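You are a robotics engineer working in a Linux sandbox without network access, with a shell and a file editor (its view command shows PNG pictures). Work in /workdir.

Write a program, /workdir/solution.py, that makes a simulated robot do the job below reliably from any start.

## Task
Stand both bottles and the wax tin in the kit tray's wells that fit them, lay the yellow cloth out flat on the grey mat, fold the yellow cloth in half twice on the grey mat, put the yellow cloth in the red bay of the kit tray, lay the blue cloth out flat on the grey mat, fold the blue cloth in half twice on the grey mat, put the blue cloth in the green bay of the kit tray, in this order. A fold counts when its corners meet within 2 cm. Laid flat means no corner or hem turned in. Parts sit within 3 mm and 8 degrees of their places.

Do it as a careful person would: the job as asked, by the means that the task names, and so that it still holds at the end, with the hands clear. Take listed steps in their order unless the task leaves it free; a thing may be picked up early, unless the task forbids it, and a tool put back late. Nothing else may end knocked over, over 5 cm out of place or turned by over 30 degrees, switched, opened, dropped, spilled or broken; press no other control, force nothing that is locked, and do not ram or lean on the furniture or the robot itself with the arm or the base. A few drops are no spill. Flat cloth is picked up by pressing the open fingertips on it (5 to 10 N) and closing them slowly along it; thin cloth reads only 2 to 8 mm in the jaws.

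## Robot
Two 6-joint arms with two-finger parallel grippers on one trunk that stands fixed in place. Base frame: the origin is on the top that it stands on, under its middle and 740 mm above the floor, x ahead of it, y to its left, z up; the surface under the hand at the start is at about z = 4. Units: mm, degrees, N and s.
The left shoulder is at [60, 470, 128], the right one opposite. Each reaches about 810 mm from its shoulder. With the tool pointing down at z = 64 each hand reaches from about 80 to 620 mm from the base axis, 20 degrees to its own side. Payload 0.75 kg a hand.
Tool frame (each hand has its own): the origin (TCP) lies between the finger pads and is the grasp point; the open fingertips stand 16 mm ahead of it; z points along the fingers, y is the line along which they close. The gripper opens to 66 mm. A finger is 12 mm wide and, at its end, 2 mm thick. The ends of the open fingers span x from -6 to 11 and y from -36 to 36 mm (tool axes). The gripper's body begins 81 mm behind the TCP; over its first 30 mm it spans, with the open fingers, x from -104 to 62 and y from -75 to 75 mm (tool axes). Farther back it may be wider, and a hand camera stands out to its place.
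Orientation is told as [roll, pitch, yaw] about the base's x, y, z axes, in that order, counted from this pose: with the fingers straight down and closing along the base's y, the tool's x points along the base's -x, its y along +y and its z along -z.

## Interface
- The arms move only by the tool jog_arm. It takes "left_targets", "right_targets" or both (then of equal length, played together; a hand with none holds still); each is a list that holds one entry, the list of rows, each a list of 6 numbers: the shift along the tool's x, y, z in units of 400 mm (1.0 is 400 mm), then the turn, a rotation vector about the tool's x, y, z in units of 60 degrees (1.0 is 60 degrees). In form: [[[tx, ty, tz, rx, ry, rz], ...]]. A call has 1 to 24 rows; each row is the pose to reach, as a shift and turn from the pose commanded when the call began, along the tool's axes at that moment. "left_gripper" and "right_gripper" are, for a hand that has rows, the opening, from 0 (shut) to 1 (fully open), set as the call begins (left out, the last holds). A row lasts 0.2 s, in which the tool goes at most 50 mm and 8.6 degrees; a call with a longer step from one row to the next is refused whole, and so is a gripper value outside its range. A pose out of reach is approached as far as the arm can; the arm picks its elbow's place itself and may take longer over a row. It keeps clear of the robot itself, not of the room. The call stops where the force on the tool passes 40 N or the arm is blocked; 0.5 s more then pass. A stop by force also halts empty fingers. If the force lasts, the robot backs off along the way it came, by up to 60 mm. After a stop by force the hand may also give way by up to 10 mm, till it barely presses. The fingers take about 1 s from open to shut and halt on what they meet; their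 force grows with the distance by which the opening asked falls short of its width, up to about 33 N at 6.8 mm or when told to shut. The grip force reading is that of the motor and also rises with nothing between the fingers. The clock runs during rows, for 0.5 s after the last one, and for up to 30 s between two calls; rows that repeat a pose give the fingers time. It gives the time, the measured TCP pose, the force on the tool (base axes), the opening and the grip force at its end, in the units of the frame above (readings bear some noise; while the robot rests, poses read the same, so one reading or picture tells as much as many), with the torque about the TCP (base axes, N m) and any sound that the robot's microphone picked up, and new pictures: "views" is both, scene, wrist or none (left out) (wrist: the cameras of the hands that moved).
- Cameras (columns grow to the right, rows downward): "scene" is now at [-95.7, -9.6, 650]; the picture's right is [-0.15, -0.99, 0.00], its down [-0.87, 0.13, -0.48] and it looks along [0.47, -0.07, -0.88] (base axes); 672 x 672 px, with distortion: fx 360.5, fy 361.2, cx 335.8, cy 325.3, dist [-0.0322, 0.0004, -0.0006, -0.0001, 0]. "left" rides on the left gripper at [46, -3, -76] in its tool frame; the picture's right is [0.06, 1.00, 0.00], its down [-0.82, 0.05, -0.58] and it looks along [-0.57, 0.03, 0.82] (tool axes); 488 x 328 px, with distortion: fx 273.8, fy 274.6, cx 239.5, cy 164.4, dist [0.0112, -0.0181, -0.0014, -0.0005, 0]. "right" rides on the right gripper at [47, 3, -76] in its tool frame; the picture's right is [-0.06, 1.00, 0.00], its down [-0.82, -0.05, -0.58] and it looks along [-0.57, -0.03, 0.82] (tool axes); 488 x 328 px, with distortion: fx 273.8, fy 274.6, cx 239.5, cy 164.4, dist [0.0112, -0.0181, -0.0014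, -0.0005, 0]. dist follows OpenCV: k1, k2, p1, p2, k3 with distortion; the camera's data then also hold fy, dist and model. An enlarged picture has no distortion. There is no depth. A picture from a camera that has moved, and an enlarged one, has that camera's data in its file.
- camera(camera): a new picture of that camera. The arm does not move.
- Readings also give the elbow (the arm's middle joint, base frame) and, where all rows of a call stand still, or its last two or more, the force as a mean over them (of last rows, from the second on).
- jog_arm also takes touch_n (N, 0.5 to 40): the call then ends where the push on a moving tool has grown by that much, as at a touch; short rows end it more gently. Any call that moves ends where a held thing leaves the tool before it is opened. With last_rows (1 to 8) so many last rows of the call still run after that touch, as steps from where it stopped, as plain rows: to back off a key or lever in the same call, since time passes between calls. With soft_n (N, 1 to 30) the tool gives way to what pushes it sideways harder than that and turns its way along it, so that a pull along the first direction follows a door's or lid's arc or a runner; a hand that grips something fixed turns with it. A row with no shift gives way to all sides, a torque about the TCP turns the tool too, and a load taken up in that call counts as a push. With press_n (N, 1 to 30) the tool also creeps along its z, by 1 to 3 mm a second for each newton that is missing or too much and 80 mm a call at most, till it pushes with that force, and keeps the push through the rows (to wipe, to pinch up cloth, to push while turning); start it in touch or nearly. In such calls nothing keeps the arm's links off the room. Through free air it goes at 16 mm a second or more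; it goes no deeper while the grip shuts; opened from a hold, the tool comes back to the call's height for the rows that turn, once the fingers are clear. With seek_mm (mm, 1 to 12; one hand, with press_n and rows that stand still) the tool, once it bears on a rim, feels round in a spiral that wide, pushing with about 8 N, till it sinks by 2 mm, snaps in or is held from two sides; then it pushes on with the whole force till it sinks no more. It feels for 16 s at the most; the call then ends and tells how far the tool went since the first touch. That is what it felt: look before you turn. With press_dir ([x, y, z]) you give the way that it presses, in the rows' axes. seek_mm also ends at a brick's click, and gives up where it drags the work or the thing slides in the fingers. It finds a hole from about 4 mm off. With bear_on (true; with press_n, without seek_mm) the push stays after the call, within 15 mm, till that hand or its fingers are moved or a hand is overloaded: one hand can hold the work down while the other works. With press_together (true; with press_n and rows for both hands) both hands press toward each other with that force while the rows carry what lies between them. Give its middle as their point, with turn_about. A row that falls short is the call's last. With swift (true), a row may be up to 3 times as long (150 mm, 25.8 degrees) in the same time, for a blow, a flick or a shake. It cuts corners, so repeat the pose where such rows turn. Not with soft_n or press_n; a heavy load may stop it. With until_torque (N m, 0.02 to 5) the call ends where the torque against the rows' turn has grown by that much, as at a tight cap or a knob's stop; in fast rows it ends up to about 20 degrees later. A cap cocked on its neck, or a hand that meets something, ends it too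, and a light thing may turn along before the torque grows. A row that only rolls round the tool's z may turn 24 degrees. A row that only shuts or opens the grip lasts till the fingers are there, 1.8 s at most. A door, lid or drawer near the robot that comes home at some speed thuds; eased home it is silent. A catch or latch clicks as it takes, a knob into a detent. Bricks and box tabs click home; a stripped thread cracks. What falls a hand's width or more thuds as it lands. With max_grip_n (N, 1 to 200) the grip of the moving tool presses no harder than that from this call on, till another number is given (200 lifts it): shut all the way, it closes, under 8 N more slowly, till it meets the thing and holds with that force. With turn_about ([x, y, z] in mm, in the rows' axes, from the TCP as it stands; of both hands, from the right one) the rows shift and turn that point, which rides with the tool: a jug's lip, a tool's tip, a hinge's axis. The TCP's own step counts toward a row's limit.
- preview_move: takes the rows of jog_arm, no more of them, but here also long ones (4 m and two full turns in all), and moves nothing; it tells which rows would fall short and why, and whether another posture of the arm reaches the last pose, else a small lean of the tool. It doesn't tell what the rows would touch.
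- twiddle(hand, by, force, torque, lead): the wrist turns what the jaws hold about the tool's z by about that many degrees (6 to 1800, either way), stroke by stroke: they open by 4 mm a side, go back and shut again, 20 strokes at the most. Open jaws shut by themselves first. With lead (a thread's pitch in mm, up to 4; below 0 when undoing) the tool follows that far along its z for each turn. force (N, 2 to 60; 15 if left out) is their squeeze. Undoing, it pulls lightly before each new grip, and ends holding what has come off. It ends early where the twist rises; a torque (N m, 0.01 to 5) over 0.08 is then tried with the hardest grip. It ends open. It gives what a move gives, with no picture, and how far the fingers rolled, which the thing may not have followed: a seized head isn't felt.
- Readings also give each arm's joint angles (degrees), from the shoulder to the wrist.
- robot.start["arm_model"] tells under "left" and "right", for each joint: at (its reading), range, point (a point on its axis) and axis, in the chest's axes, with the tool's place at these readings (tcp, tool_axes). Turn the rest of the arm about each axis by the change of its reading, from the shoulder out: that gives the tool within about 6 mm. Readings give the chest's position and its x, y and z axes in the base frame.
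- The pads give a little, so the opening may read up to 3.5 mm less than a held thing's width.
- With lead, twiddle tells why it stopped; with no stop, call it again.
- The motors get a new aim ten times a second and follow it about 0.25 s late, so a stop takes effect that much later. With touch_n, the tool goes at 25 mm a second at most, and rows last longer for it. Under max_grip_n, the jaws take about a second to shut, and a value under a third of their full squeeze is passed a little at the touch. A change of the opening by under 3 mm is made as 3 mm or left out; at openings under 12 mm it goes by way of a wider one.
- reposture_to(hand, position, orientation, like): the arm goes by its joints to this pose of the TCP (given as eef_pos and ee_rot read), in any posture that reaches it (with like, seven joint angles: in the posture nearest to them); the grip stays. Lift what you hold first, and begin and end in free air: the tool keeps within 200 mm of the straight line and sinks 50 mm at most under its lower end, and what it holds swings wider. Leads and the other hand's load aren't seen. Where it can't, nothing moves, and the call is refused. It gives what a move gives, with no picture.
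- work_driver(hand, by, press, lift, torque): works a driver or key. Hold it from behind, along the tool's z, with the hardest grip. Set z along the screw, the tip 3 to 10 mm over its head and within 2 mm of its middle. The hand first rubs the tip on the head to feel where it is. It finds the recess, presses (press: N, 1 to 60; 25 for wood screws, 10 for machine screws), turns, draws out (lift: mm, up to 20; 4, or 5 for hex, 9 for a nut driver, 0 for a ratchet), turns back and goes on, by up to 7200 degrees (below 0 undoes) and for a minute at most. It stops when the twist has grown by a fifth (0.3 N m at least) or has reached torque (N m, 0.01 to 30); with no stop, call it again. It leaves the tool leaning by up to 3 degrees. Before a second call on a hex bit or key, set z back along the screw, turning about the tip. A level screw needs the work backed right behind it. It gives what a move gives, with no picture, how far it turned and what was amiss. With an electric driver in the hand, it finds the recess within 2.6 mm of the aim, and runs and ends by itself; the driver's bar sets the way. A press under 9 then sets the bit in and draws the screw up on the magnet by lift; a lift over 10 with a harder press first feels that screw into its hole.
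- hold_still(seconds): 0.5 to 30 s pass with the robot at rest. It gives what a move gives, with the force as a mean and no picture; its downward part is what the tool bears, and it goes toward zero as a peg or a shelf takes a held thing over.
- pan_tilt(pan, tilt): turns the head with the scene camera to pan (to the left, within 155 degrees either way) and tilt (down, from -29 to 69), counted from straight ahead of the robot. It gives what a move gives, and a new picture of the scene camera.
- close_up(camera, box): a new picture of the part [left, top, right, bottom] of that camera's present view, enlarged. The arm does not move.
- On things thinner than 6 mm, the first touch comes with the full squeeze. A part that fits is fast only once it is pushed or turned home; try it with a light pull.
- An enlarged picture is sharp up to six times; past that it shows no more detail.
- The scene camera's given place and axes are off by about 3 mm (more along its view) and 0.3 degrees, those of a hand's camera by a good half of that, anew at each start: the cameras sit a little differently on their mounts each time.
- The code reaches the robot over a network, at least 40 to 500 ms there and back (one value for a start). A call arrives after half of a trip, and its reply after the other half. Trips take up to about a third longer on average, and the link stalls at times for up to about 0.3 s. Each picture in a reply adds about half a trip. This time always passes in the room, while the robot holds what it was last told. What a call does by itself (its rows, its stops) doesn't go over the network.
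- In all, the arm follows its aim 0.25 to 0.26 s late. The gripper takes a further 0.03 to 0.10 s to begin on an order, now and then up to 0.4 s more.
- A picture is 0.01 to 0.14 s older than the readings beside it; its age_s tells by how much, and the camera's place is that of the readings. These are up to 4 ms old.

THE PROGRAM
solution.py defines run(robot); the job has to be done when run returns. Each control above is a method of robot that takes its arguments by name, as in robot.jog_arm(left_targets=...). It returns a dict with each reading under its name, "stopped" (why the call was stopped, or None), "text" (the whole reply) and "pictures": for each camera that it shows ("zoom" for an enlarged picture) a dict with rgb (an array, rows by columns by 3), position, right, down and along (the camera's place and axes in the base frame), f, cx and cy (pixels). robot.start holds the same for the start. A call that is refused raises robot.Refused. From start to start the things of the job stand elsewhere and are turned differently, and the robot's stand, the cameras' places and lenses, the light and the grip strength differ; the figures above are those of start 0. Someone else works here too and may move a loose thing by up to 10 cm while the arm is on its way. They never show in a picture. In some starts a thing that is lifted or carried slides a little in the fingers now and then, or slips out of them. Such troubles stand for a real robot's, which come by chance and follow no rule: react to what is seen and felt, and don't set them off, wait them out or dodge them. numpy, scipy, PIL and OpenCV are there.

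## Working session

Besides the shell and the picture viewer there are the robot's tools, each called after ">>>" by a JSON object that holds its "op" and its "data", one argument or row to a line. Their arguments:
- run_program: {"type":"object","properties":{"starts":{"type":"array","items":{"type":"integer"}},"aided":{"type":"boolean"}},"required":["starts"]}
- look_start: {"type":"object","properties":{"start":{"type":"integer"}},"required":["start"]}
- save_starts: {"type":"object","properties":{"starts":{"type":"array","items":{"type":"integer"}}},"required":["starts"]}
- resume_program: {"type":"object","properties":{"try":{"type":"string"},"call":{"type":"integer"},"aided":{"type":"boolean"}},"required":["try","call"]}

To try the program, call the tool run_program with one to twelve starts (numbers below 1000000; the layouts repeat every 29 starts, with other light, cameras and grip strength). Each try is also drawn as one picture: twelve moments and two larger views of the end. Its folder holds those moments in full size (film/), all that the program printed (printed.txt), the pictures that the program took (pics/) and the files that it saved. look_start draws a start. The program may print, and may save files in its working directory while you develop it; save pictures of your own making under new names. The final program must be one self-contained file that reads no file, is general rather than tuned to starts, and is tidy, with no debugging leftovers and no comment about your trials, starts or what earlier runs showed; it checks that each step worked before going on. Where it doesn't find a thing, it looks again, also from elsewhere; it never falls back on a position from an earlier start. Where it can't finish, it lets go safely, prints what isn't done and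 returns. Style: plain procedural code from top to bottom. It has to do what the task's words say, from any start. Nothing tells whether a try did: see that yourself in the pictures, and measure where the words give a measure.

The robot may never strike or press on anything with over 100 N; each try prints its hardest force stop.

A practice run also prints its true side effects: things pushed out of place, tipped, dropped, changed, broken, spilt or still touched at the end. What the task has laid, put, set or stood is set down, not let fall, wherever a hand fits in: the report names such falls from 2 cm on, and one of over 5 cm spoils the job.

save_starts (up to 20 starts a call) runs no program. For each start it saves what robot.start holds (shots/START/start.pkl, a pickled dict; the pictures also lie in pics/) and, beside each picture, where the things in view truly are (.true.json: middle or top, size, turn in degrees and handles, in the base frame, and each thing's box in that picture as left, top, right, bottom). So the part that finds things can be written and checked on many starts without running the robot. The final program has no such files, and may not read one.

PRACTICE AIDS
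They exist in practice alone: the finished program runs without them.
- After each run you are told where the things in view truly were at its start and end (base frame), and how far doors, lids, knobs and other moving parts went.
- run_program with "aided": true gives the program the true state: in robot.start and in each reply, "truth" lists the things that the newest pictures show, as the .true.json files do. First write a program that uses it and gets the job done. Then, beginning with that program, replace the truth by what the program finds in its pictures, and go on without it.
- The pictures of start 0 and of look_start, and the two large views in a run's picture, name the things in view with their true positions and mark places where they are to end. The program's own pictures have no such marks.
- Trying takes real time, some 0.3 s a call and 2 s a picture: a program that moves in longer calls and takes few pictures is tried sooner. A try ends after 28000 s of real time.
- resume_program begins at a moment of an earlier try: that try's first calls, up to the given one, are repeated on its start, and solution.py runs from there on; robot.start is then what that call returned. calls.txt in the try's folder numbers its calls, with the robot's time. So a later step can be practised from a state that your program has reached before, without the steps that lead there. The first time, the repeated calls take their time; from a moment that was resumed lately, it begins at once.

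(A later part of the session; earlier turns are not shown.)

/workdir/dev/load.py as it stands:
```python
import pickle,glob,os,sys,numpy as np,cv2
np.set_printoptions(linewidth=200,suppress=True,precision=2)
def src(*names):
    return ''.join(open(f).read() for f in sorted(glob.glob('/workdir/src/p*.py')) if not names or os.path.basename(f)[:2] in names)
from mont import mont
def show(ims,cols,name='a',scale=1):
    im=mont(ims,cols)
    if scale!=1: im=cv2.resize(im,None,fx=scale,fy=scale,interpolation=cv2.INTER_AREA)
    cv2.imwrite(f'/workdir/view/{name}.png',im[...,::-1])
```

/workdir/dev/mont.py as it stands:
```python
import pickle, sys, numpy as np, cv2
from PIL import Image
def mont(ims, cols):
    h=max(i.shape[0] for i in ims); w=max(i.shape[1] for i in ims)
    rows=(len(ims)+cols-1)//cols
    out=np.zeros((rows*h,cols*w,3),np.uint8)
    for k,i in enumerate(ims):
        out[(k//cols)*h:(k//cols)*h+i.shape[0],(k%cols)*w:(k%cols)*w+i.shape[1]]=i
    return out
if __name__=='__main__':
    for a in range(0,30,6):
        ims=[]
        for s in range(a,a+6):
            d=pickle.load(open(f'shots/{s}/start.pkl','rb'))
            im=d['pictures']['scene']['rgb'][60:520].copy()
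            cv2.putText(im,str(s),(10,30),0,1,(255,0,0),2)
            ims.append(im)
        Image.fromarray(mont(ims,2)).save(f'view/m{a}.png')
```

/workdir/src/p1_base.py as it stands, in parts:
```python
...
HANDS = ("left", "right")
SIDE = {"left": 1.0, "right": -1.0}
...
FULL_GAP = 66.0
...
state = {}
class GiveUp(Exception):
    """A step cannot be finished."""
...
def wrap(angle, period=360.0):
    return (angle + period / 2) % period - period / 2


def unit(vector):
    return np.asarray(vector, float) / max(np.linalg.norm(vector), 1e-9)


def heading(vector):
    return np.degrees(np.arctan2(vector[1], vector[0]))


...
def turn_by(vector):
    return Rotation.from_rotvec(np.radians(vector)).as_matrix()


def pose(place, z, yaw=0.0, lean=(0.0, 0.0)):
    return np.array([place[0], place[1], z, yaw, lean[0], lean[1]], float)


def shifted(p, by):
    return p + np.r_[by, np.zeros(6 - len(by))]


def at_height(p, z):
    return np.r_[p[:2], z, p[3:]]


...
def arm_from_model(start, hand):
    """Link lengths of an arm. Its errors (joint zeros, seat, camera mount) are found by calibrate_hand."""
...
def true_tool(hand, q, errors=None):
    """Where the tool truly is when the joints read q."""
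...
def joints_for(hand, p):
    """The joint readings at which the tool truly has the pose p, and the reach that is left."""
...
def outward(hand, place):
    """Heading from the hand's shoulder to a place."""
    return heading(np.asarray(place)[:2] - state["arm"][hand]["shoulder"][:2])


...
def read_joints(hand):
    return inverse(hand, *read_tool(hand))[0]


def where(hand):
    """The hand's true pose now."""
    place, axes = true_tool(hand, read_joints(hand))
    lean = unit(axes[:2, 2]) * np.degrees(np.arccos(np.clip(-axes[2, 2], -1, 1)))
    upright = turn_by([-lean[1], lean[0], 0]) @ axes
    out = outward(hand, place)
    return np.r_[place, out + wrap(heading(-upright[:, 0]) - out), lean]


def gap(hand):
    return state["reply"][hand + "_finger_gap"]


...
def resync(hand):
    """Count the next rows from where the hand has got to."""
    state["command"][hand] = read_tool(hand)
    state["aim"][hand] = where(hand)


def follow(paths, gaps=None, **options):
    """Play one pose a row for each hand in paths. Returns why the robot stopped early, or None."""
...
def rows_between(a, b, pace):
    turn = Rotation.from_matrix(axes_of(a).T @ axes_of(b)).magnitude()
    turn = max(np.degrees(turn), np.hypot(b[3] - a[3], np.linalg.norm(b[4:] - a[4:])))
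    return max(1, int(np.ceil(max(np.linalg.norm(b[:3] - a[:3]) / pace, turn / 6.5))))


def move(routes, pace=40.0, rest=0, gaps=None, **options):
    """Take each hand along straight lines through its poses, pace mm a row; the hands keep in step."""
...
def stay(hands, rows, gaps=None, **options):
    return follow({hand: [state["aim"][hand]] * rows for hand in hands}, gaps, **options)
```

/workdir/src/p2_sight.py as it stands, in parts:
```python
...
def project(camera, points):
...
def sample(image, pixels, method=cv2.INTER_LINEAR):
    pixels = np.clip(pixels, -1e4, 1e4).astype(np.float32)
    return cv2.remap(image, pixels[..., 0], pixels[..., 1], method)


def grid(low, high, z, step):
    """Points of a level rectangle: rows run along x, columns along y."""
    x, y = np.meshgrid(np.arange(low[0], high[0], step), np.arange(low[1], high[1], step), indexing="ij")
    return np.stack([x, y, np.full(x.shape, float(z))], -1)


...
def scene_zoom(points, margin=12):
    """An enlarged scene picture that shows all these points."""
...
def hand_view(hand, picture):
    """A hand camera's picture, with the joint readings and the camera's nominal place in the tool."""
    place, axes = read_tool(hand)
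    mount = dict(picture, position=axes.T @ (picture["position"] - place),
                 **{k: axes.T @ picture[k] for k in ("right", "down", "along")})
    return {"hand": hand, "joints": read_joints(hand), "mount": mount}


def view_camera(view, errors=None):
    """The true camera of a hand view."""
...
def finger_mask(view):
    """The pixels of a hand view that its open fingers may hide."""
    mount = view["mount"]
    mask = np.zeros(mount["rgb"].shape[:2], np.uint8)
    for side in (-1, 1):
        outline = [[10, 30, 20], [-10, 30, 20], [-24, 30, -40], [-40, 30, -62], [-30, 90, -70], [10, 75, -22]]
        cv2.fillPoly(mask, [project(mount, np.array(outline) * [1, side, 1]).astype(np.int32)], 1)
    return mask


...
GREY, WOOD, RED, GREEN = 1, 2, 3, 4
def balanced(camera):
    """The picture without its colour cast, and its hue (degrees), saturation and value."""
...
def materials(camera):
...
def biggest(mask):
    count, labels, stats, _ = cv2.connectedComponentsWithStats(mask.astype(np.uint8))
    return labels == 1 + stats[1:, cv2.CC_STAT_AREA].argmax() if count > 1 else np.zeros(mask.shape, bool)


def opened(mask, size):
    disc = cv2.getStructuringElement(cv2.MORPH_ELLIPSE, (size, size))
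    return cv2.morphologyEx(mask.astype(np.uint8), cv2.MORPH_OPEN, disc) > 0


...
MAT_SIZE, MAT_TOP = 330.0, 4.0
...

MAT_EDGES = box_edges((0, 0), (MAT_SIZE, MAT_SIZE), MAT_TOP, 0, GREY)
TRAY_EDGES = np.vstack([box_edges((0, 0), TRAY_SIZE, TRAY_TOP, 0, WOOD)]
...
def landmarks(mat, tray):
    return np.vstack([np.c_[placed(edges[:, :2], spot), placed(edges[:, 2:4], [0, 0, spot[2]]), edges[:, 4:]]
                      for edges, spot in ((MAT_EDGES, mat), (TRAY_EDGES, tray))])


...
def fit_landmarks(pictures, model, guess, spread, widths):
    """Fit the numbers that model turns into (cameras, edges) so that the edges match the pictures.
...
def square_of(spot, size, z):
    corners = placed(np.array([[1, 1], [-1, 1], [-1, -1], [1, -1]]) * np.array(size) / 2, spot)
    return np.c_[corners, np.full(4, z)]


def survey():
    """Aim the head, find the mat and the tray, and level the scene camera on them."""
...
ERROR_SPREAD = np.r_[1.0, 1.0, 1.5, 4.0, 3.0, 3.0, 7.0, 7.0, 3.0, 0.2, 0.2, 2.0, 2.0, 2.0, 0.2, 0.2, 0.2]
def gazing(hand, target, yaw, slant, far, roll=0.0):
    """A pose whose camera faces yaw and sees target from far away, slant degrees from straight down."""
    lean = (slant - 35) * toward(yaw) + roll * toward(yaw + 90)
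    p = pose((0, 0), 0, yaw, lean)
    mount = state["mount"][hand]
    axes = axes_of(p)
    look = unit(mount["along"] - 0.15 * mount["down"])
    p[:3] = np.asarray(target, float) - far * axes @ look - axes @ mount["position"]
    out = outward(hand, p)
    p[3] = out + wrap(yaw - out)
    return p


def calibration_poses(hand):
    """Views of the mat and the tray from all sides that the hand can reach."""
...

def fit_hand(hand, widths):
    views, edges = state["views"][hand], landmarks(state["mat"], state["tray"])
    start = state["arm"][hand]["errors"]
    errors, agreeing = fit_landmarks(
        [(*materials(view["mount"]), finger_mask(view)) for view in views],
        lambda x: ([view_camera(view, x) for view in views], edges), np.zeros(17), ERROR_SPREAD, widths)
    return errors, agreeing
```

View /workdir/view/a.png

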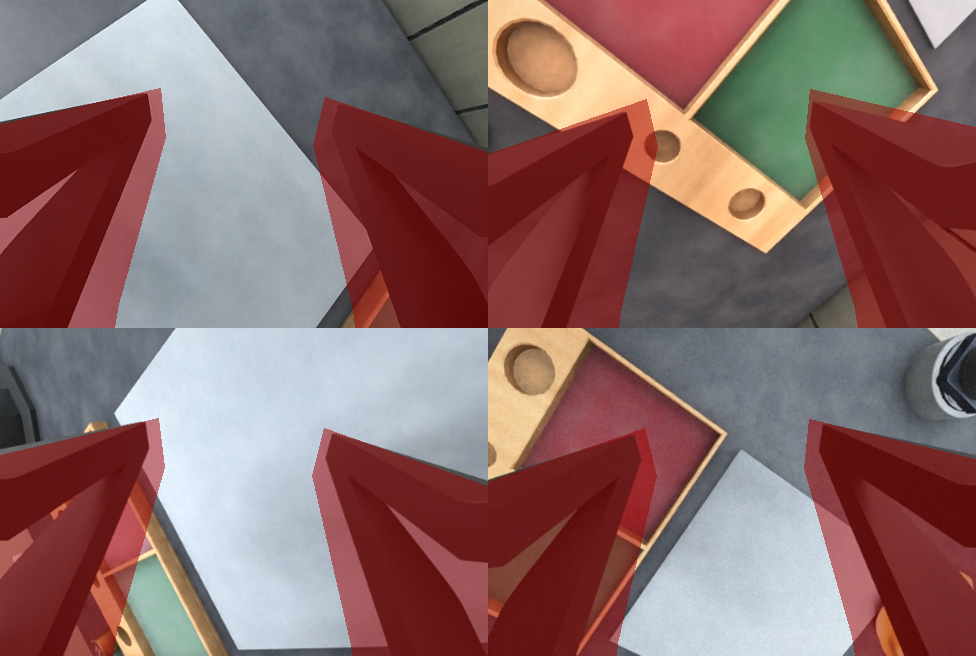

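```bash
cd /workdir; python3 - <<'E'
s=open('src/p1_base.py').read()
a=s.index('def where(hand):'); b=s.index('def gap(hand):')
s=s[:a]+'''def pose_at(hand, q):
    """The hand's true pose at the joint readings q."""
    place, axes = true_tool(hand, q)
    lean = unit(axes[:2, 2]) * np.degrees(np.arccos(np.clip(-axes[2, 2], -1, 1)))
    upright = turn_by([-lean[1], lean[0], 0]) @ axes
    return facing(hand, np.r_[place, heading(-upright[:, 0]), lean])


def facing(hand, p):
    """The same pose, with its yaw counted the way round that the wrist can turn."""
    out = outward(hand, p)
    return np.r_[p[:3], out + wrap(p[3] - out), p[4:]]


def where(hand):
    return pose_at(hand, read_joints(hand))


'''+s[b:]
s+='''

def travel(goals, gaps=None, **options):
    """Swing the hands to their goals through free air, joint by joint and never lower than the ends."""
    ends = {hand: (joints_for(hand, state["aim"][hand])[0], joints_for(hand, goal)[0]) for hand, goal in goals.items()}
    for rows in range(1, 100):
        paths = {hand: np.array([pose_at(hand, q) for q in np.linspace(*ends[hand], rows + 1)]) for hand in goals}
        for path in paths.values():
            path[:, 2] = np.maximum(path[:, 2], np.linspace(path[0, 2], path[-1, 2], rows + 1))
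        if all(rows_between(a, b, 42) == 1 for path in paths.values() for a, b in zip(path, path[1:])):
            break
    return follow({hand: list(path[1:]) for hand, path in paths.items()}, gaps, **options)


def rest_pose(hand):
    place = state["arm"][hand]["shoulder"][:2] + [180, -30 * SIDE[hand]]
    return pose(place, 270, outward(hand, place))


def park(*hands):
    """Bring the hands out of the scene camera's way."""
    away = [hand for hand in hands if np.abs(state["aim"][hand] - rest_pose(hand)).max() > 5]
    if away:
        travel({hand: rest_pose(hand) for hand in away})


def wake(robot):
    start = robot.start
    state.clear()
    state.update(robot=robot, reply=start, command={}, aim={}, arm={hand: arm_from_model(start, hand) for hand in HANDS})
    state["mount"] = {hand: hand_view(hand, start["pictures"][hand])["mount"] for hand in HANDS}
    for hand in HANDS:
        resync(hand)
'''
open('src/p1_base.py','w').write(s)
s=open('src/p2_sight.py').read()
s=s.replace("[[10, 30, 20], [-10, 30, 20], [-24, 30, -40], [-40, 30, -62], [-30, 90, -70], [10, 75, -22]]","[[11, 29, 21], [-10, 29, 21], [-24, 33, -40], [-40, 33, -62], [-30, 90, -70], [15, 75, -22]]")
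s=s.replace("MAT_TOP, 0, GREY)","MAT_TOP, MAT_TOP - 1, GREY)")
s=s.replace('''    out = outward(hand, p)
    p[3] = out + wrap(yaw - out)
    return p
''','''    return facing(hand, p)
''')
a=s.index('def fit_hand(')
s=s[:a]+'''def calibrate_hand(hand):
    """Find how the hand truly lies against its readings, from what its camera sees of the mat and the tray."""
    edges, views = landmarks(state["mat"], state["tray"]), []
    for attempt in range(2):
        for p in calibration_poses(hand):
            travel({hand: shifted(p, [0, 0, 10 * attempt])}, {hand: FULL_GAP})
            stay([hand], 1, views="wrist")
            views.append(hand_view(hand, state["reply"]["pictures"][hand]))
        errors, agreeing = fit_landmarks(
            [(*materials(view["mount"]), finger_mask(view)) for view in views],
            lambda x: ([view_camera(view, x) for view in views], edges), np.zeros(17), ERROR_SPREAD, (40, 20, 8, 4, 3))
        if agreeing > 60 * len(views):
            state["arm"][hand]["errors"] = errors
            resync(hand)
            park(hand)
            return
    raise GiveUp(f"the {hand} hand could not be calibrated")
'''
open('src/p2_sight.py','w').write(s)
E
cat > dev/harness.py <<'E'


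# ======== dev harness
import pickle as _pk, time as _tm, builtins as _bi, traceback as _tb, sys as _sys
np.set_printoptions(linewidth=200,suppress=True,precision=1)
_LOG=[]; _TXT=open('log.txt','w'); _PICS={}
def print(*a):
    _TXT.write(' '.join(str(x) for x in a)+'\n'); _TXT.flush()
def truth(name):
    for d in _LOG[::-1]:
        for t in d.get('truth') or []:
            if t['name']==name: return t
def _keep(r,what,args):
    d={k:v for k,v in r.items() if k not in('pictures','text')}
    d['pictures']={}
    for c,p in (r.get('pictures') or {}).items():
        d['pictures'][c]={k:v for k,v in p.items() if k!='rgb'}; d['pictures'][c]['n']=_PICS.get(c,0); _PICS[c]=_PICS.get(c,0)+1
    d['what']=what; d['args']=args; d['wall']=_tm.time()
    d['stack']=[f.name for f in _tb.extract_stack() if f.filename.endswith('solution.py')][2:-2]
    d['state']=_pk.dumps({k:v for k,v in state.items() if k not in('robot','reply','scene','mount')})
    _LOG.append(d); return d
class _Spy:
    def __init__(s,r): s.r=r; s.start=r.start; s.Refused=r.Refused; _keep(r.start,'start',{})
    def __getattr__(s,name):
        def call(**kw):
            t=_tm.time(); r=getattr(s.r,name)(**kw); d=_keep(r,name,kw)
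            line=f"#{len(_LOG)-1} {'>'.join(x for x in d['stack'][-5:] if x not in('follow',))} {name if name!='jog_arm' else ''} t={r.get('time')} w={_tm.time()-t:.0f}"
            line+=''.join(f" {c}:{p['n']}" for c,p in d['pictures'].items())
            if name=='jog_arm':
                old=state['reply']; state['reply']=r
                for h in HANDS:
                    if h+'_targets' in kw: line+=f" |{h[0]} n{len(kw[h+'_targets'][0])} {where(h)} F{r[h+'_ft_force']} g{r[h+'_finger_gap']}/{r[h+'_gripper_force']}"
                state['reply']=old
                if r['stopped']: line+=' STOP '+r['stopped'][:90]
            print(line)
            return r
        return call
def tell(*names):
    for n in names:
        t=truth(n)
        if t: print('   TRUTH',n,t.get('own_corners',t.get('centre')),t.get('lies_open'),t.get('top_z',t.get('tilt')))
_inner=run
def run(robot):
    try: _inner(_Spy(robot))
    except Exception:
        print(_tb.format_exc()); _bi.print(_tb.format_exc()[-300:])
    finally: _pk.dump(_LOG,open('log.pkl','wb'))
E
cat > dev/build.sh <<'E'
#!/bin/bash
# build.sh [experiment]  -> solution.py with harness
cd /workdir
if [ -n "$1" ]; then cat $(ls src/p*.py | grep -v p9_) "$@" dev/harness.py > solution.py; else cat src/p*.py dev/harness.py > solution.py; fi
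python3 -m py_compile solution.py && rm -rf __pycache__; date
E
chmod +x dev/build.sh
cat >> dev/load.py <<'E'
def runs(n=None):
    al=sorted(glob.glob('/workdir/runs/*_*')); n=n or al[-1].split('/')[-1].split('_')[0]
    return sorted([r for r in al if r.split('/')[-1].split('_')[0]=='%03d'%int(n)],key=lambda r:int(''.join(c for c in r.split('_')[-1] if c.isdigit()) or 0))
def log(run):
    L=pickle.load(open(run+'/log.pkl','rb'))
    files={c:sorted(glob.glob(f'{run}/pics/*_{c}.png'),key=lambda f:int(os.path.basename(f).split('_')[0])) for c in('scene','left','right','zoom')}
    for d in L:
        for c,p in d['pictures'].items(): p['file']=files[c][p['n']] if p['n']<len(files[c]) else None
    return L
def pic(d,c=None):
    p=d['pictures'][c] if c else next(iter(d['pictures'].values()))
    return dict(p,rgb=cv2.imread(p['file'])[...,::-1].copy())
def label(im,t):
    im=np.ascontiguousarray(im).copy(); cv2.putText(im,str(t),(4,16),0,0.55,(0,0,0),3); cv2.putText(im,str(t),(4,16),0,0.55,(0,255,0),1); return im
E
cat > src/p4_cloth.py <<'E'


# ---------------------------------------------------------------- seeing cloth

def cloth_mask(camera, colour):
    _, hue, saturation, value = balanced(camera)
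    if colour == "yellow":
        mask = (hue > 36) & (hue < 66) & (saturation > 0.3) & (value > 0.15)
    else:
        mask = (hue > 195) & (hue < 240) & (saturation > 0.3) & (value > 0.12)
    return biggest(opened(mask, 3))
E
cat > dev/e4.py <<'E'
def settle(h,p,tol=1.5,n=3):
    for _ in range(n):
        e=p-where(h)
        if np.linalg.norm(e[:3])<tol: break
        resync(h); move({h:p})
    print('   settled',p-where(h))
def run(robot):
    wake(robot); park(*HANDS); survey()
    print(state['mat'],state['tray'],truth('grey mat'),state['scene error'])
    for h in HANDS[::-1]: calibrate_hand(h); print(h,state['arm'][h]['errors'].round(2))
    k=int(abs(robot.start['left_eef_pos'][1])*10)
    rng=np.random.default_rng(k)
    # touch heights
    for h,xy in(('right',state['mat'][:2]+[-120,-120]),('right',state['mat'][:2]+[120,-120]),('left',state['mat'][:2]+[-100,20])):
        p=pose(xy,60,outward(h,xy)); travel({h:at_height(p,120)},{h:30}); move({h:at_height(p,35)},pace=25); settle(h,at_height(p,35))
        move({h:at_height(p,5)},pace=5,touch_n=4); print('   TOUCH',where(h)[2]-20)
        move({h:at_height(p,120)},pace=30)
        if xy[0]>state['mat'][0]: park('right')
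    h='left'
    shift=np.r_[state['mat'][:2]-truth('grey mat')['top'][:2],0]
    park(h)
    for trial,ci in enumerate((2,3,2,3)):
        t=truth('yellow cloth')
        cam=scene_zoom(square_of(np.r_[t['centre'][:2],0],(300,300),0)); tell('yellow cloth'); t=truth('yellow cloth')
        c=np.array(t['own_corners'][ci])+shift
        if c[2]>15: continue
        P=grid(c[:2]-30,c[:2]+30,c[2],1.0); m=(sample(cloth_mask(cam,'yellow').astype(np.uint8),project(cam,P))>0)&(np.linalg.norm(P-c,axis=2)<30)
        if not .12<m.sum()/2827<.4: continue
        d=unit(P[m].mean(0)[:2]-c[:2])
        kind=rng.integers(4)
        inset,width,ang=[(20,45,0),(35,45,0),(35,40,90),(22,50,90)][kind]
        print('   TRIAL',ci,'kind',kind,inset,width,ang)
        xy=c[:2]+inset*d; o=outward(h,xy); yaw=o+wrap(heading(d)+90+ang-o,180)
        p=pose(xy,38,yaw); travel({h:at_height(p,120)},{h:width}); move({h:p},pace=25); settle(h,p)
        move({h:at_height(p,5)},pace=5,touch_n=4,views='wrist')
        stay([h],2,press_n=6)
        stay([h],2,{h:0},press_n=6,views='wrist')
        stay([h],2,{h:0})
        move({h:at_height(p,70)},pace=15,views='wrist')
        cam=scene_zoom(square_of(np.r_[xy,0],(150,150),30)); tell('yellow cloth')
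        print('   RESULT',kind,gap(h),truth('yellow cloth')['own_corners'][ci][2])
        move({h:at_height(shifted(p,-10*d),26)},pace=15)
        stay([h],3,{h:30})
        move({h:at_height(p,120)},pace=30); park(h)
    cam=scene_zoom(square_of(np.r_[t['centre'][:2],0],(300,300),0)); tell('yellow cloth')
E
dev/build.sh dev/e4.py
```

```text
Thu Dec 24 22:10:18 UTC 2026
```

>>> {"op": "run_program", "data": {
  "starts": [1,3,4,6,7,5],
  "aided": true
}}

```text
start 1: the program ran to its end; ended at 179 s after 112 calls; force stops 0; side effects: none; picture: runs/009_start1/film.png
truly, at the start (base frame, mm): white polish bottle middle [180.0, -535.0, 55.0], turned 179.0 degrees; lemon oil bottle middle [386.0, -569.0, 43.0], turned -100.0 degrees; wax tin middle [266.0, -517.0, 17.0], turned 173.0 degrees; yellow cloth middle [287.0, 342.0, 17.0], its own corners [[278.0, 355.0, 1.0], [223.0, 269.0, 18.0], [318.0, 224.0, 1.0], [360.0, 449.0, 5.0]], 41% lying open; grey mat top [395.0, -10.0, 4.0], turned -90.0 degrees; red bay of the kit tray top [317.0, -297.0, 5.0], turned -90.0 degrees; blue cloth middle [554.0, 245.0, 14.0], its own corners [[470.0, 299.0, 1.0], [526.0, 255.0, 1.0], [649.0, 195.0, 1.0], [645.0, 319.0, 1.0]], 30% lying open; green bay of the kit tray top [494.0, -297.0, 5.0], turned -90.0 degrees; kit tray middle [405.0, -330.0, 12.0], turned -90.0 degrees
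truly, at the end (base frame, mm): white polish bottle middle [180.0, -535.0, 55.0], turned 179.0 degrees; lemon oil bottle middle [386.0, -569.0, 43.0], turned -100.0 degrees; wax tin middle [266.0, -517.0, 17.0], turned 173.0 degrees; yellow cloth middle [288.0, 348.0, 14.0], its own corners [[279.0, 352.0, 1.0], [190.0, 280.0, 1.0], [356.0, 230.0, 8.0], [360.0, 467.0, 4.0]], 45% lying open; grey mat top [395.0, -10.0, 4.0], turned -90.0 degrees; red bay of the kit tray top [317.0, -297.0, 5.0], turned -90.0 degrees; blue cloth middle [554.0, 245.0, 14.0], its own corners [[470.0, 299.0, 1.0], [526.0, 255.0, 1.0], [649.0, 195.0, 1.0], [645.0, 319.0, 1.0]], 30% lying open; green bay of the kit tray top [494.0, -297.0, 5.0], turned -90.0 degrees; kit tray middle [405.0, -330.0, 12.0], turned -90.0 degrees

start 3: the program ran to its end; ended at 152 s after 84 calls; force stops 0; side effects: none; picture: runs/009_start3/film.png
truly, at the start (base frame, mm): white polish bottle middle [267.0, -634.0, 55.0], turned 23.0 degrees; lemon oil bottle middle [460.0, -589.0, 43.0], turned 18.0 degrees; wax tin middle [583.0, -597.0, 17.0], turned -161.0 degrees; yellow cloth middle [246.0, 256.0, 15.0], its own corners [[248.0, 259.0, 1.0], [169.0, 234.0, 30.0], [237.0, 137.0, 1.0], [350.0, 284.0, 2.0]], 39% lying open; grey mat top [395.0, -60.0, 4.0], turned -90.0 degrees; red bay of the kit tray top [316.0, -347.0, 5.0], turned -90.0 degrees; blue cloth middle [548.0, 212.0, 15.0], its own corners [[459.0, 218.0, 1.0], [532.0, 197.0, 1.0], [639.0, 176.0, 1.0], [615.0, 298.0, 1.0]], 29% lying open; green bay of the kit tray top [493.0, -347.0, 5.0], turned -90.0 degrees; kit tray middle [405.0, -380.0, 12.0], turned -90.0 degrees
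truly, at the end (base frame, mm): white polish bottle middle [267.0, -634.0, 55.0], turned 23.0 degrees; lemon oil bottle middle [460.0, -589.0, 43.0], turned 18.0 degrees; wax tin middle [583.0, -597.0, 17.0], turned -161.0 degrees; yellow cloth middle [248.0, 253.0, 14.0], its own corners [[248.0, 257.0, 1.0], [167.0, 231.0, 31.0], [243.0, 127.0, 1.0], [353.0, 286.0, 2.0]], 41% lying open; grey mat top [395.0, -60.0, 4.0], turned -90.0 degrees; red bay of the kit tray top [316.0, -347.0, 5.0], turned -90.0 degrees; blue cloth middle [548.0, 212.0, 15.0], its own corners [[459.0, 218.0, 1.0], [532.0, 197.0, 1.0], [639.0, 176.0, 1.0], [615.0, 298.0, 1.0]], 29% lying open; green bay of the kit tray top [493.0, -347.0, 5.0], turned -90.0 degrees; kit tray middle [405.0, -380.0, 12.0], turned -90.0 degrees

start 4: the program ran to its end; ended at 151 s after 80 calls; force stops 0; side effects: none; picture: runs/009_start4/film.png
truly, at the start (base frame, mm): white polish bottle middle [380.0, -519.0, 55.0], turned 83.0 degrees; lemon oil bottle middle [202.0, -551.0, 43.0], turned 93.0 degrees; wax tin middle [645.0, -528.0, 17.0], turned -30.0 degrees; yellow cloth middle [286.0, 326.0, 14.0], its own corners [[270.0, 340.0, 1.0], [186.0, 272.0, 2.0], [279.0, 204.0, 1.0], [377.0, 380.0, 1.0]], 43% lying open; grey mat top [395.0, -10.0, 4.0], turned -90.0 degrees; red bay of the kit tray top [316.0, -297.0, 5.0], turned -90.0 degrees; blue cloth middle [549.0, 260.0, 17.0], its own corners [[480.0, 307.0, 1.0], [532.0, 247.0, 1.0], [611.0, 166.0, 1.0], [550.0, 234.0, 42.0]], 25% lying open; green bay of the kit tray top [493.0, -297.0, 5.0], turned -90.0 degrees; kit tray middle [405.0, -330.0, 12.0], turned -90.0 degrees
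truly, at the end (base frame, mm): white polish bottle middle [380.0, -519.0, 55.0], turned 83.0 degrees; lemon oil bottle middle [202.0, -551.0, 43.0], turned 93.0 degrees; wax tin middle [645.0, -528.0, 17.0], turned -30.0 degrees; yellow cloth middle [286.0, 323.0, 14.0], its own corners [[270.0, 340.0, 1.0], [180.0, 272.0, 2.0], [278.0, 196.0, 16.0], [385.0, 373.0, 1.0]], 44% lying open; grey mat top [395.0, -10.0, 4.0], turned -90.0 degrees; red bay of the kit tray top [316.0, -297.0, 5.0], turned -90.0 degrees; blue cloth middle [549.0, 260.0, 17.0], its own corners [[480.0, 307.0, 1.0], [532.0, 247.0, 1.0], [611.0, 166.0, 1.0], [550.0, 234.0, 42.0]], 25% lying open; green bay of the kit tray top [493.0, -297.0, 5.0], turned -90.0 degrees; kit tray middle [405.0, -330.0, 12.0], turned -90.0 degrees

start 6: the program ran to its end; ended at 128 s after 71 calls; force stops 0; side effects: none; picture: runs/009_start6/film.png
truly, at the start (base frame, mm): white polish bottle middle [371.0, -511.0, 55.0], turned -114.0 degrees; lemon oil bottle middle [472.0, -568.0, 43.0], turned 166.0 degrees; wax tin middle [204.0, -515.0, 17.0], turned -61.0 degrees; yellow cloth middle [264.0, 292.0, 15.0], its own corners [[224.0, 283.0, 1.0], [223.0, 194.0, 2.0], [325.0, 186.0, 8.0], [317.0, 374.0, 1.0]], 42% lying open; grey mat top [395.0, -10.0, 4.0], turned -90.0 degrees; red bay of the kit tray top [316.0, -297.0, 5.0], turned -90.0 degrees; blue cloth middle [568.0, 302.0, 15.0], its own corners [[482.0, 286.0, 1.0], [562.0, 287.0, 1.0], [677.0, 333.0, 1.0], [564.0, 417.0, 1.0]], 32% lying open; green bay of the kit tray top [493.0, -297.0, 5.0], turned -90.0 degrees; kit tray middle [405.0, -330.0, 12.0], turned -90.0 degrees
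truly, at the end (base frame, mm): white polish bottle middle [371.0, -511.0, 55.0], turned -114.0 degrees; lemon oil bottle middle [472.0, -568.0, 43.0], turned 166.0 degrees; wax tin middle [204.0, -515.0, 17.0], turned -61.0 degrees; yellow cloth middle [265.0, 286.0, 14.0], its own corners [[224.0, 283.0, 1.0], [196.0, 192.0, 2.0], [328.0, 184.0, 23.0], [320.0, 371.0, 1.0]], 45% lying open; grey mat top [395.0, -10.0, 4.0], turned -90.0 degrees; red bay of the kit tray top [316.0, -297.0, 5.0], turned -90.0 degrees; blue cloth middle [568.0, 302.0, 15.0], its own corners [[482.0, 286.0, 1.0], [562.0, 287.0, 1.0], [677.0, 333.0, 1.0], [564.0, 417.0, 1.0]], 32% lying open; green bay of the kit tray top [493.0, -297.0, 5.0], turned -90.0 degrees; kit tray middle [405.0, -330.0, 12.0], turned -90.0 degrees

start 7: the program ran to its end; ended at 174 s after 98 calls; force stops 0; side effects: none; picture: runs/009_start7/film.png
truly, at the start (base frame, mm): white polish bottle middle [375.0, -566.0, 55.0], turned -136.0 degrees; lemon oil bottle middle [516.0, -588.0, 43.0], turned 52.0 degrees; wax tin middle [211.0, -581.0, 17.0], turned 179.0 degrees; yellow cloth middle [177.0, 240.0, 17.0], its own corners [[174.0, 234.0, 1.0], [105.0, 203.0, 21.0], [241.0, 139.0, 1.0], [244.0, 333.0, 1.0]], 37% lying open; grey mat top [345.0, -60.0, 4.0], turned -90.0 degrees; red bay of the kit tray top [266.0, -347.0, 5.0], turned -90.0 degrees; blue cloth middle [478.0, 209.0, 13.0], its own corners [[403.0, 249.0, 3.0], [473.0, 192.0, 0.0], [562.0, 168.0, 1.0], [550.0, 290.0, 14.0]], 26% lying open; green bay of the kit tray top [443.0, -347.0, 5.0], turned -90.0 degrees; kit tray middle [355.0, -380.0, 12.0], turned -90.0 degrees
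truly, at the end (base frame, mm): white polish bottle middle [375.0, -566.0, 55.0], turned -136.0 degrees; lemon oil bottle middle [516.0, -588.0, 43.0], turned 52.0 degrees; wax tin middle [211.0, -581.0, 17.0], turned 179.0 degrees; yellow cloth middle [185.0, 239.0, 13.0], its own corners [[178.0, 227.0, 2.0], [108.0, 212.0, 25.0], [259.0, 139.0, 1.0], [243.0, 358.0, 3.0]], 46% lying open; grey mat top [345.0, -60.0, 4.0], turned -90.0 degrees; red bay of the kit tray top [266.0, -347.0, 5.0], turned -90.0 degrees; blue cloth middle [478.0, 209.0, 13.0], its own corners [[403.0, 249.0, 3.0], [473.0, 192.0, 0.0], [562.0, 168.0, 1.0], [550.0, 290.0, 14.0]], 26% lying open; green bay of the kit tray top [443.0, -347.0, 5.0], turned -90.0 degrees; kit tray middle [355.0, -380.0, 12.0], turned -90.0 degrees

start 5: the program ran to its end; ended at 193 s after 114 calls; force stops 0; side effects: none; picture: runs/009_start5/film.png
truly, at the start (base frame, mm): white polish bottle middle [129.0, -585.0, 55.0], turned -157.0 degrees; lemon oil bottle middle [321.0, -529.0, 43.0], turned -172.0 degrees; wax tin middle [471.0, -537.0, 17.0], turned 169.0 degrees; yellow cloth middle [137.0, 248.0, 16.0], its own corners [[136.0, 261.0, 1.0], [64.0, 190.0, 21.0], [114.0, 141.0, 6.0], [254.0, 308.0, 2.0]], 40% lying open; grey mat top [295.0, -10.0, 4.0], turned -90.0 degrees; red bay of the kit tray top [216.0, -297.0, 5.0], turned -90.0 degrees; blue cloth middle [465.0, 251.0, 14.0], its own corners [[390.0, 305.0, 1.0], [450.0, 246.0, 1.0], [547.0, 201.0, 1.0], [549.0, 335.0, 1.0]], 31% lying open; green bay of the kit tray top [393.0, -297.0, 5.0], turned -90.0 degrees
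truly, at the end (base frame, mm): white polish bottle middle [129.0, -585.0, 55.0], turned -157.0 degrees; lemon oil bottle middle [321.0, -529.0, 43.0], turned -172.0 degrees; wax tin middle [471.0, -537.0, 17.0], turned 169.0 degrees; yellow cloth middle [151.0, 266.0, 16.0], its own corners [[147.0, 269.0, 1.0], [65.0, 199.0, 2.0], [129.0, 155.0, 1.0], [272.0, 338.0, 12.0]], 39% lying open; grey mat top [295.0, -10.0, 4.0], turned -90.0 degrees; red bay of the kit tray top [216.0, -297.0, 5.0], turned -90.0 degrees; blue cloth middle [465.0, 251.0, 14.0], its own corners [[390.0, 305.0, 1.0], [450.0, 246.0, 1.0], [547.0, 201.0, 1.0], [549.0, 335.0, 1.0]], 31% lying open; green bay of the kit tray top [393.0, -297.0, 5.0], turned -90.0 degrees; kit tray middle [305.0, -330.0, 12.0], turned -90.0 degrees
```

```bash
cd /workdir; for f in runs/009*/log.txt; do echo $f; grep -E "TOUCH|TRIAL|RESULT|Error" $f | tr '\n' ';' | sed -E 's/([0-9]\.[0-9])[0-9]+/\1/g; s/ +/ /g'; echo;  grep settled $f | cut -c11-32 | tr '\n' ';' | sed -E 's/ +/ /g'; echo; done; grep -A16 -m1 TRIAL runs/009_start1/log.txt | cut -c1-220; grep -B5 TOUCH runs/009_start1/log.txt | cut -c1-150
```

```text
runs/009_start1/log.txt
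 TOUCH 7.5; TOUCH 1.3; TOUCH -0.5; TRIAL 2 kind 2 35 40 90; RESULT 2 2.0 52.0; TRIAL 3 kind 2 35 40 90; RESULT 2 1.7 20.0; TRIAL 2 kind 2 35 40 90; RESULT 2 0.0 8.0; TRIAL 3 kind 1 35 45 0; RESULT 1 0.0 4.0;
 [ 1.1 -0.3 2. 0.1 ; [ 0.2 -0.8 -0.5 -0.1 ; [ 0.1 -0.1 -0.1 0.3 ; [ 0.2 -0.5 0. -0.1 ; [ 0.2 0.1 0.4 0. ; [ 1.5 -0.3 1.6 -0.3 ; [0.2 0.3 1.6 0.1 0.2 ;
runs/009_start3/log.txt
 TOUCH 0.6; TOUCH 7.3; TOUCH -1.3; TRIAL 2 kind 3 22 50 90; RESULT 3 1.9 29.0; TRIAL 2 kind 1 35 45 0; RESULT 1 0.0 1.0;
 [-0.8 0.8 0.1 0.2 ; [ 0.5 1.2 3.1 -0. ; [-0.9 -0.3 -0.4 -0.1 ; [ 0.8 0.7 0.1 -0.1 ; [ 1.4 -0.4 2.8 -0. ;
runs/009_start4/log.txt
 TOUCH 0.2; TOUCH 0.2; TOUCH 0.5; TRIAL 2 kind 2 35 40 90; RESULT 2 0.0 1.0; TRIAL 2 kind 2 35 40 90; RESULT 2 2.1 59.0;
 [-0.8 0.7 0.5 -0.1 ; [-1.3 -0.4 0.5 0.1 ; [-0.7 -0.5 1.1 0. ; [ 0.2 -1.6 1.7 0.1 ; [ 0.7 -0.2 -0.4 -0. ;
runs/009_start5/log.txt
 TOUCH 0.5; TOUCH 6.8; TOUCH 9.3; TRIAL 2 kind 2 35 40 90; RESULT 2 0.0 1.0; TRIAL 3 kind 2 35 40 90; RESULT 2 1.7 62.0; TRIAL 2 kind 0 20 45 0; RESULT 0 0.0 1.0; TRIAL 3 kind 2 35 40 90; RESULT 2 2.5 72.0;
 [ 1.4 2.6 2.1 -0.2 ; [ 0.8 0.5 1.5 -0.1 ; [ 0.6 -0.1 1.9 -0.1 ; [-0.2 0.2 1.2 0.1 ; [-0.4 0. -0.3 -0. ; [ 1.1 -1.3 1.4 0.1 ; [ 0. -0.2 0.6 -0.1 ;
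runs/009_start6/log.txt
 TOUCH 7.8; TOUCH 13.8; TOUCH 0.1; TRIAL 2 kind 0 20 45 0; RESULT 0 1.8 61.0;
 [-0.3 1. 1.6 -0.1 ; [ 1.6 -0.4 1.2 -0.2 ; [-1.4 -0.3 -0.2 0.1 ; [ 0.2 -0.1 0.4 -0. ;
runs/009_start7/log.txt
 TOUCH 6.6; TOUCH 1.0; TOUCH 11.5; TRIAL 2 kind 2 35 40 90; RESULT 2 0.0 1.0; TRIAL 2 kind 1 35 45 0; RESULT 1 1.9 31.0; TRIAL 3 kind 1 35 45 0; RESULT 1 1.9 36.0;
 [0.5 1. 0.8 0. 0.3 ; [ 0.3 -1.1 -0.2 -0. ; [ 0.4 0.1 3.6 0.2 ; [-0.2 -1.4 1.9 0.1 ; [ 0.2 0.2 0.4 -0. ; [ 0.3 -0.1 0.5 0.1 ;
   TRIAL 2 kind 2 35 40 90
#54 travel  t=103.0 w=2 |l n14 [322.3 265.9 126.  -94.7  -0.   -0.2] F[0.1, -0.8, 4.5] g40.1/0.1
#55 move  t=104.3 w=1 |l n4 [323.5 264.   44.6 -95.1   0.2  -0.5] F[1.0, 0.0, 3.4] g40.1/0.1
#56 settle>move  t=105.1 w=1 |l n1 [322.3 265.4  38.  -95.2  -0.    0.1] F[1.5, -1.0, 3.7] g40.1/0.2
   settled [ 0.2 -0.5  0.  -0.1  0.  -0.1]
#57 move  t=107.0 w=3 left:7 |l n7 [323.6 263.3  16.9 -95.5   0.2  -0.1] F[-0.5, -0.6, -0.5] g39.8/0.0 STOP stopped in row 7 (left hand): the force on the tool changed by as much as was asked; the c
#58 stay  t=108.0 w=2 |l n2 [324.6 262.2  16.9 -95.6   0.4  -0.5] F[-1.2, 0.6, 11.4] g40.1/0.5
#59 stay  t=110.0 w=8 left:8 |l n2 [325.1 261.7  16.7 -95.5   0.6  -0.5] F[-2.8, 2.3, 10.0] g2.0/32.7
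#60 stay  t=111.0 w=3 |l n2 [325.1 261.7  16.7 -95.5   0.6  -0.5] F[-3.5, 2.9, 11.1] g2.0/33.4
#61 move  t=112.3 w=7 left:9 |l n4 [317.9 267.9  57.5 -95.4  -1.4   1. ] F[0.2, -1.4, -6.5] g2.0/33.0
#62 scene_zoom close_up t=None w=2 zoom:3
   TRUTH yellow cloth [[279.0, 352.0, 1.0], [200.0, 272.0, 10.0], [315.0, 231.0, 52.0], [365.0, 443.0, 5.0]] 0.38 55.0
   RESULT 2 2.0 52.0
#63 move  t=113.8 w=5 |l n4 [321.7 256.3  24.4 -95.3  -0.3   0.3] F[1.9, -0.4, 4.1] g2.0/33.0
#64 stay  t=115.4 w=2 |l n3 [321.8 256.5  23.9 -95.2  -0.2   0.4] F[0.6, 0.1, 4.5] g29.9/0.2
#65 move  t=116.7 w=1 |l n4 [318.7 267.3 105.8 -95.2  -1.3   1.3] F[-0.1, -0.9, -5.9] g29.9/0.0
#66 park>travel  t=120.1 w=2 |l n14 [240.3 439.7 262.7  -9.7  -1.2   0.2] F[1.7, -1.0, -4.3] g29.9/0.2
#35 settle>move  t=71.1 w=1 |r n1 [ 277.4 -125.4   33.2   57.9    0.1   -0.3] F[-0.5, -1.9, 2.6] g29.9/0.1
#36 settle>move  t=71.9 w=1 |r n1 [ 276.3 -124.2   32.9   57.8   -0.1   -0.1] F[0.0, 0.9, 2.2] g29.9/0.1
#37 settle>move  t=72.7 w=1 |r n1 [ 275.1 -123.6   33.    57.9   -0.1   -0.1] F[3.9, 5.1, 0.6] g29.9/0.1
   settled [ 1.1 -0.3  2.   0.1  0.1  0.1]
#38 move  t=73.9 w=1 |r n6 [ 274.6 -125.7   27.6   57.9   -0.1   -0.4] F[0.1, -1.1, -3.8] g29.9/0.0 STOP stopped in row 4 (right hand): the force on t
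   TOUCH 7.558549727653215
--
#41 move  t=78.7 w=1 |r n4 [ 514.8 -121.6   32.    37.4   -0.9    0. ] F[13.5, 9.9, 1.0] g29.9/0.1
#42 settle>move  t=79.4 w=1 |r n1 [ 514.4 -122.9   27.7   37.5   -0.7   -0.2] F[20.7, 15.9, -0.3] g29.9/0.1
#43 settle>move  t=80.2 w=1 |r n1 [ 516.  -123.1   35.5   37.3    0.     0.1] F[18.7, 13.7, -1.5] g29.9/0.1
   settled [ 0.2 -0.8 -0.5 -0.1 -0.  -0.1]
#44 move  t=82.4 w=1 |r n6 [ 518.4 -121.5   21.4   37.2    1.1    0.9] F[11.8, 9.0, 0.5] g29.9/0.1 STOP stopped in row 6 (right hand): the force on th
   TOUCH 1.374333558694829
--
#47 travel  t=90.6 w=2 |l n15 [295.   14.6 132.3 -62.9   0.4  -1. ] F[-6.2, 11.7, -3.0] g29.9/0.0
#48 move  t=92.0 w=1 |l n4 [299.2   9.2  53.6 -62.9   0.9  -1.9] F[2.4, -1.0, 3.9] g29.9/0.0
#49 settle>move  t=92.8 w=1 |l n1 [296.1  16.2  35.1 -62.8   0.1  -0.1] F[0.5, -2.5, 4.5] g29.9/0.1
   settled [ 0.1 -0.1 -0.1  0.3 -0.1  0.1]
#50 move  t=94.4 w=1 |l n6 [295.5  18.   19.4 -62.5  -0.    0.3] F[-5.3, 9.0, -0.2] g29.9/0.0 STOP stopped in row 5 (left hand): the force on the tool
   TOUCH -0.5839412447174794
```

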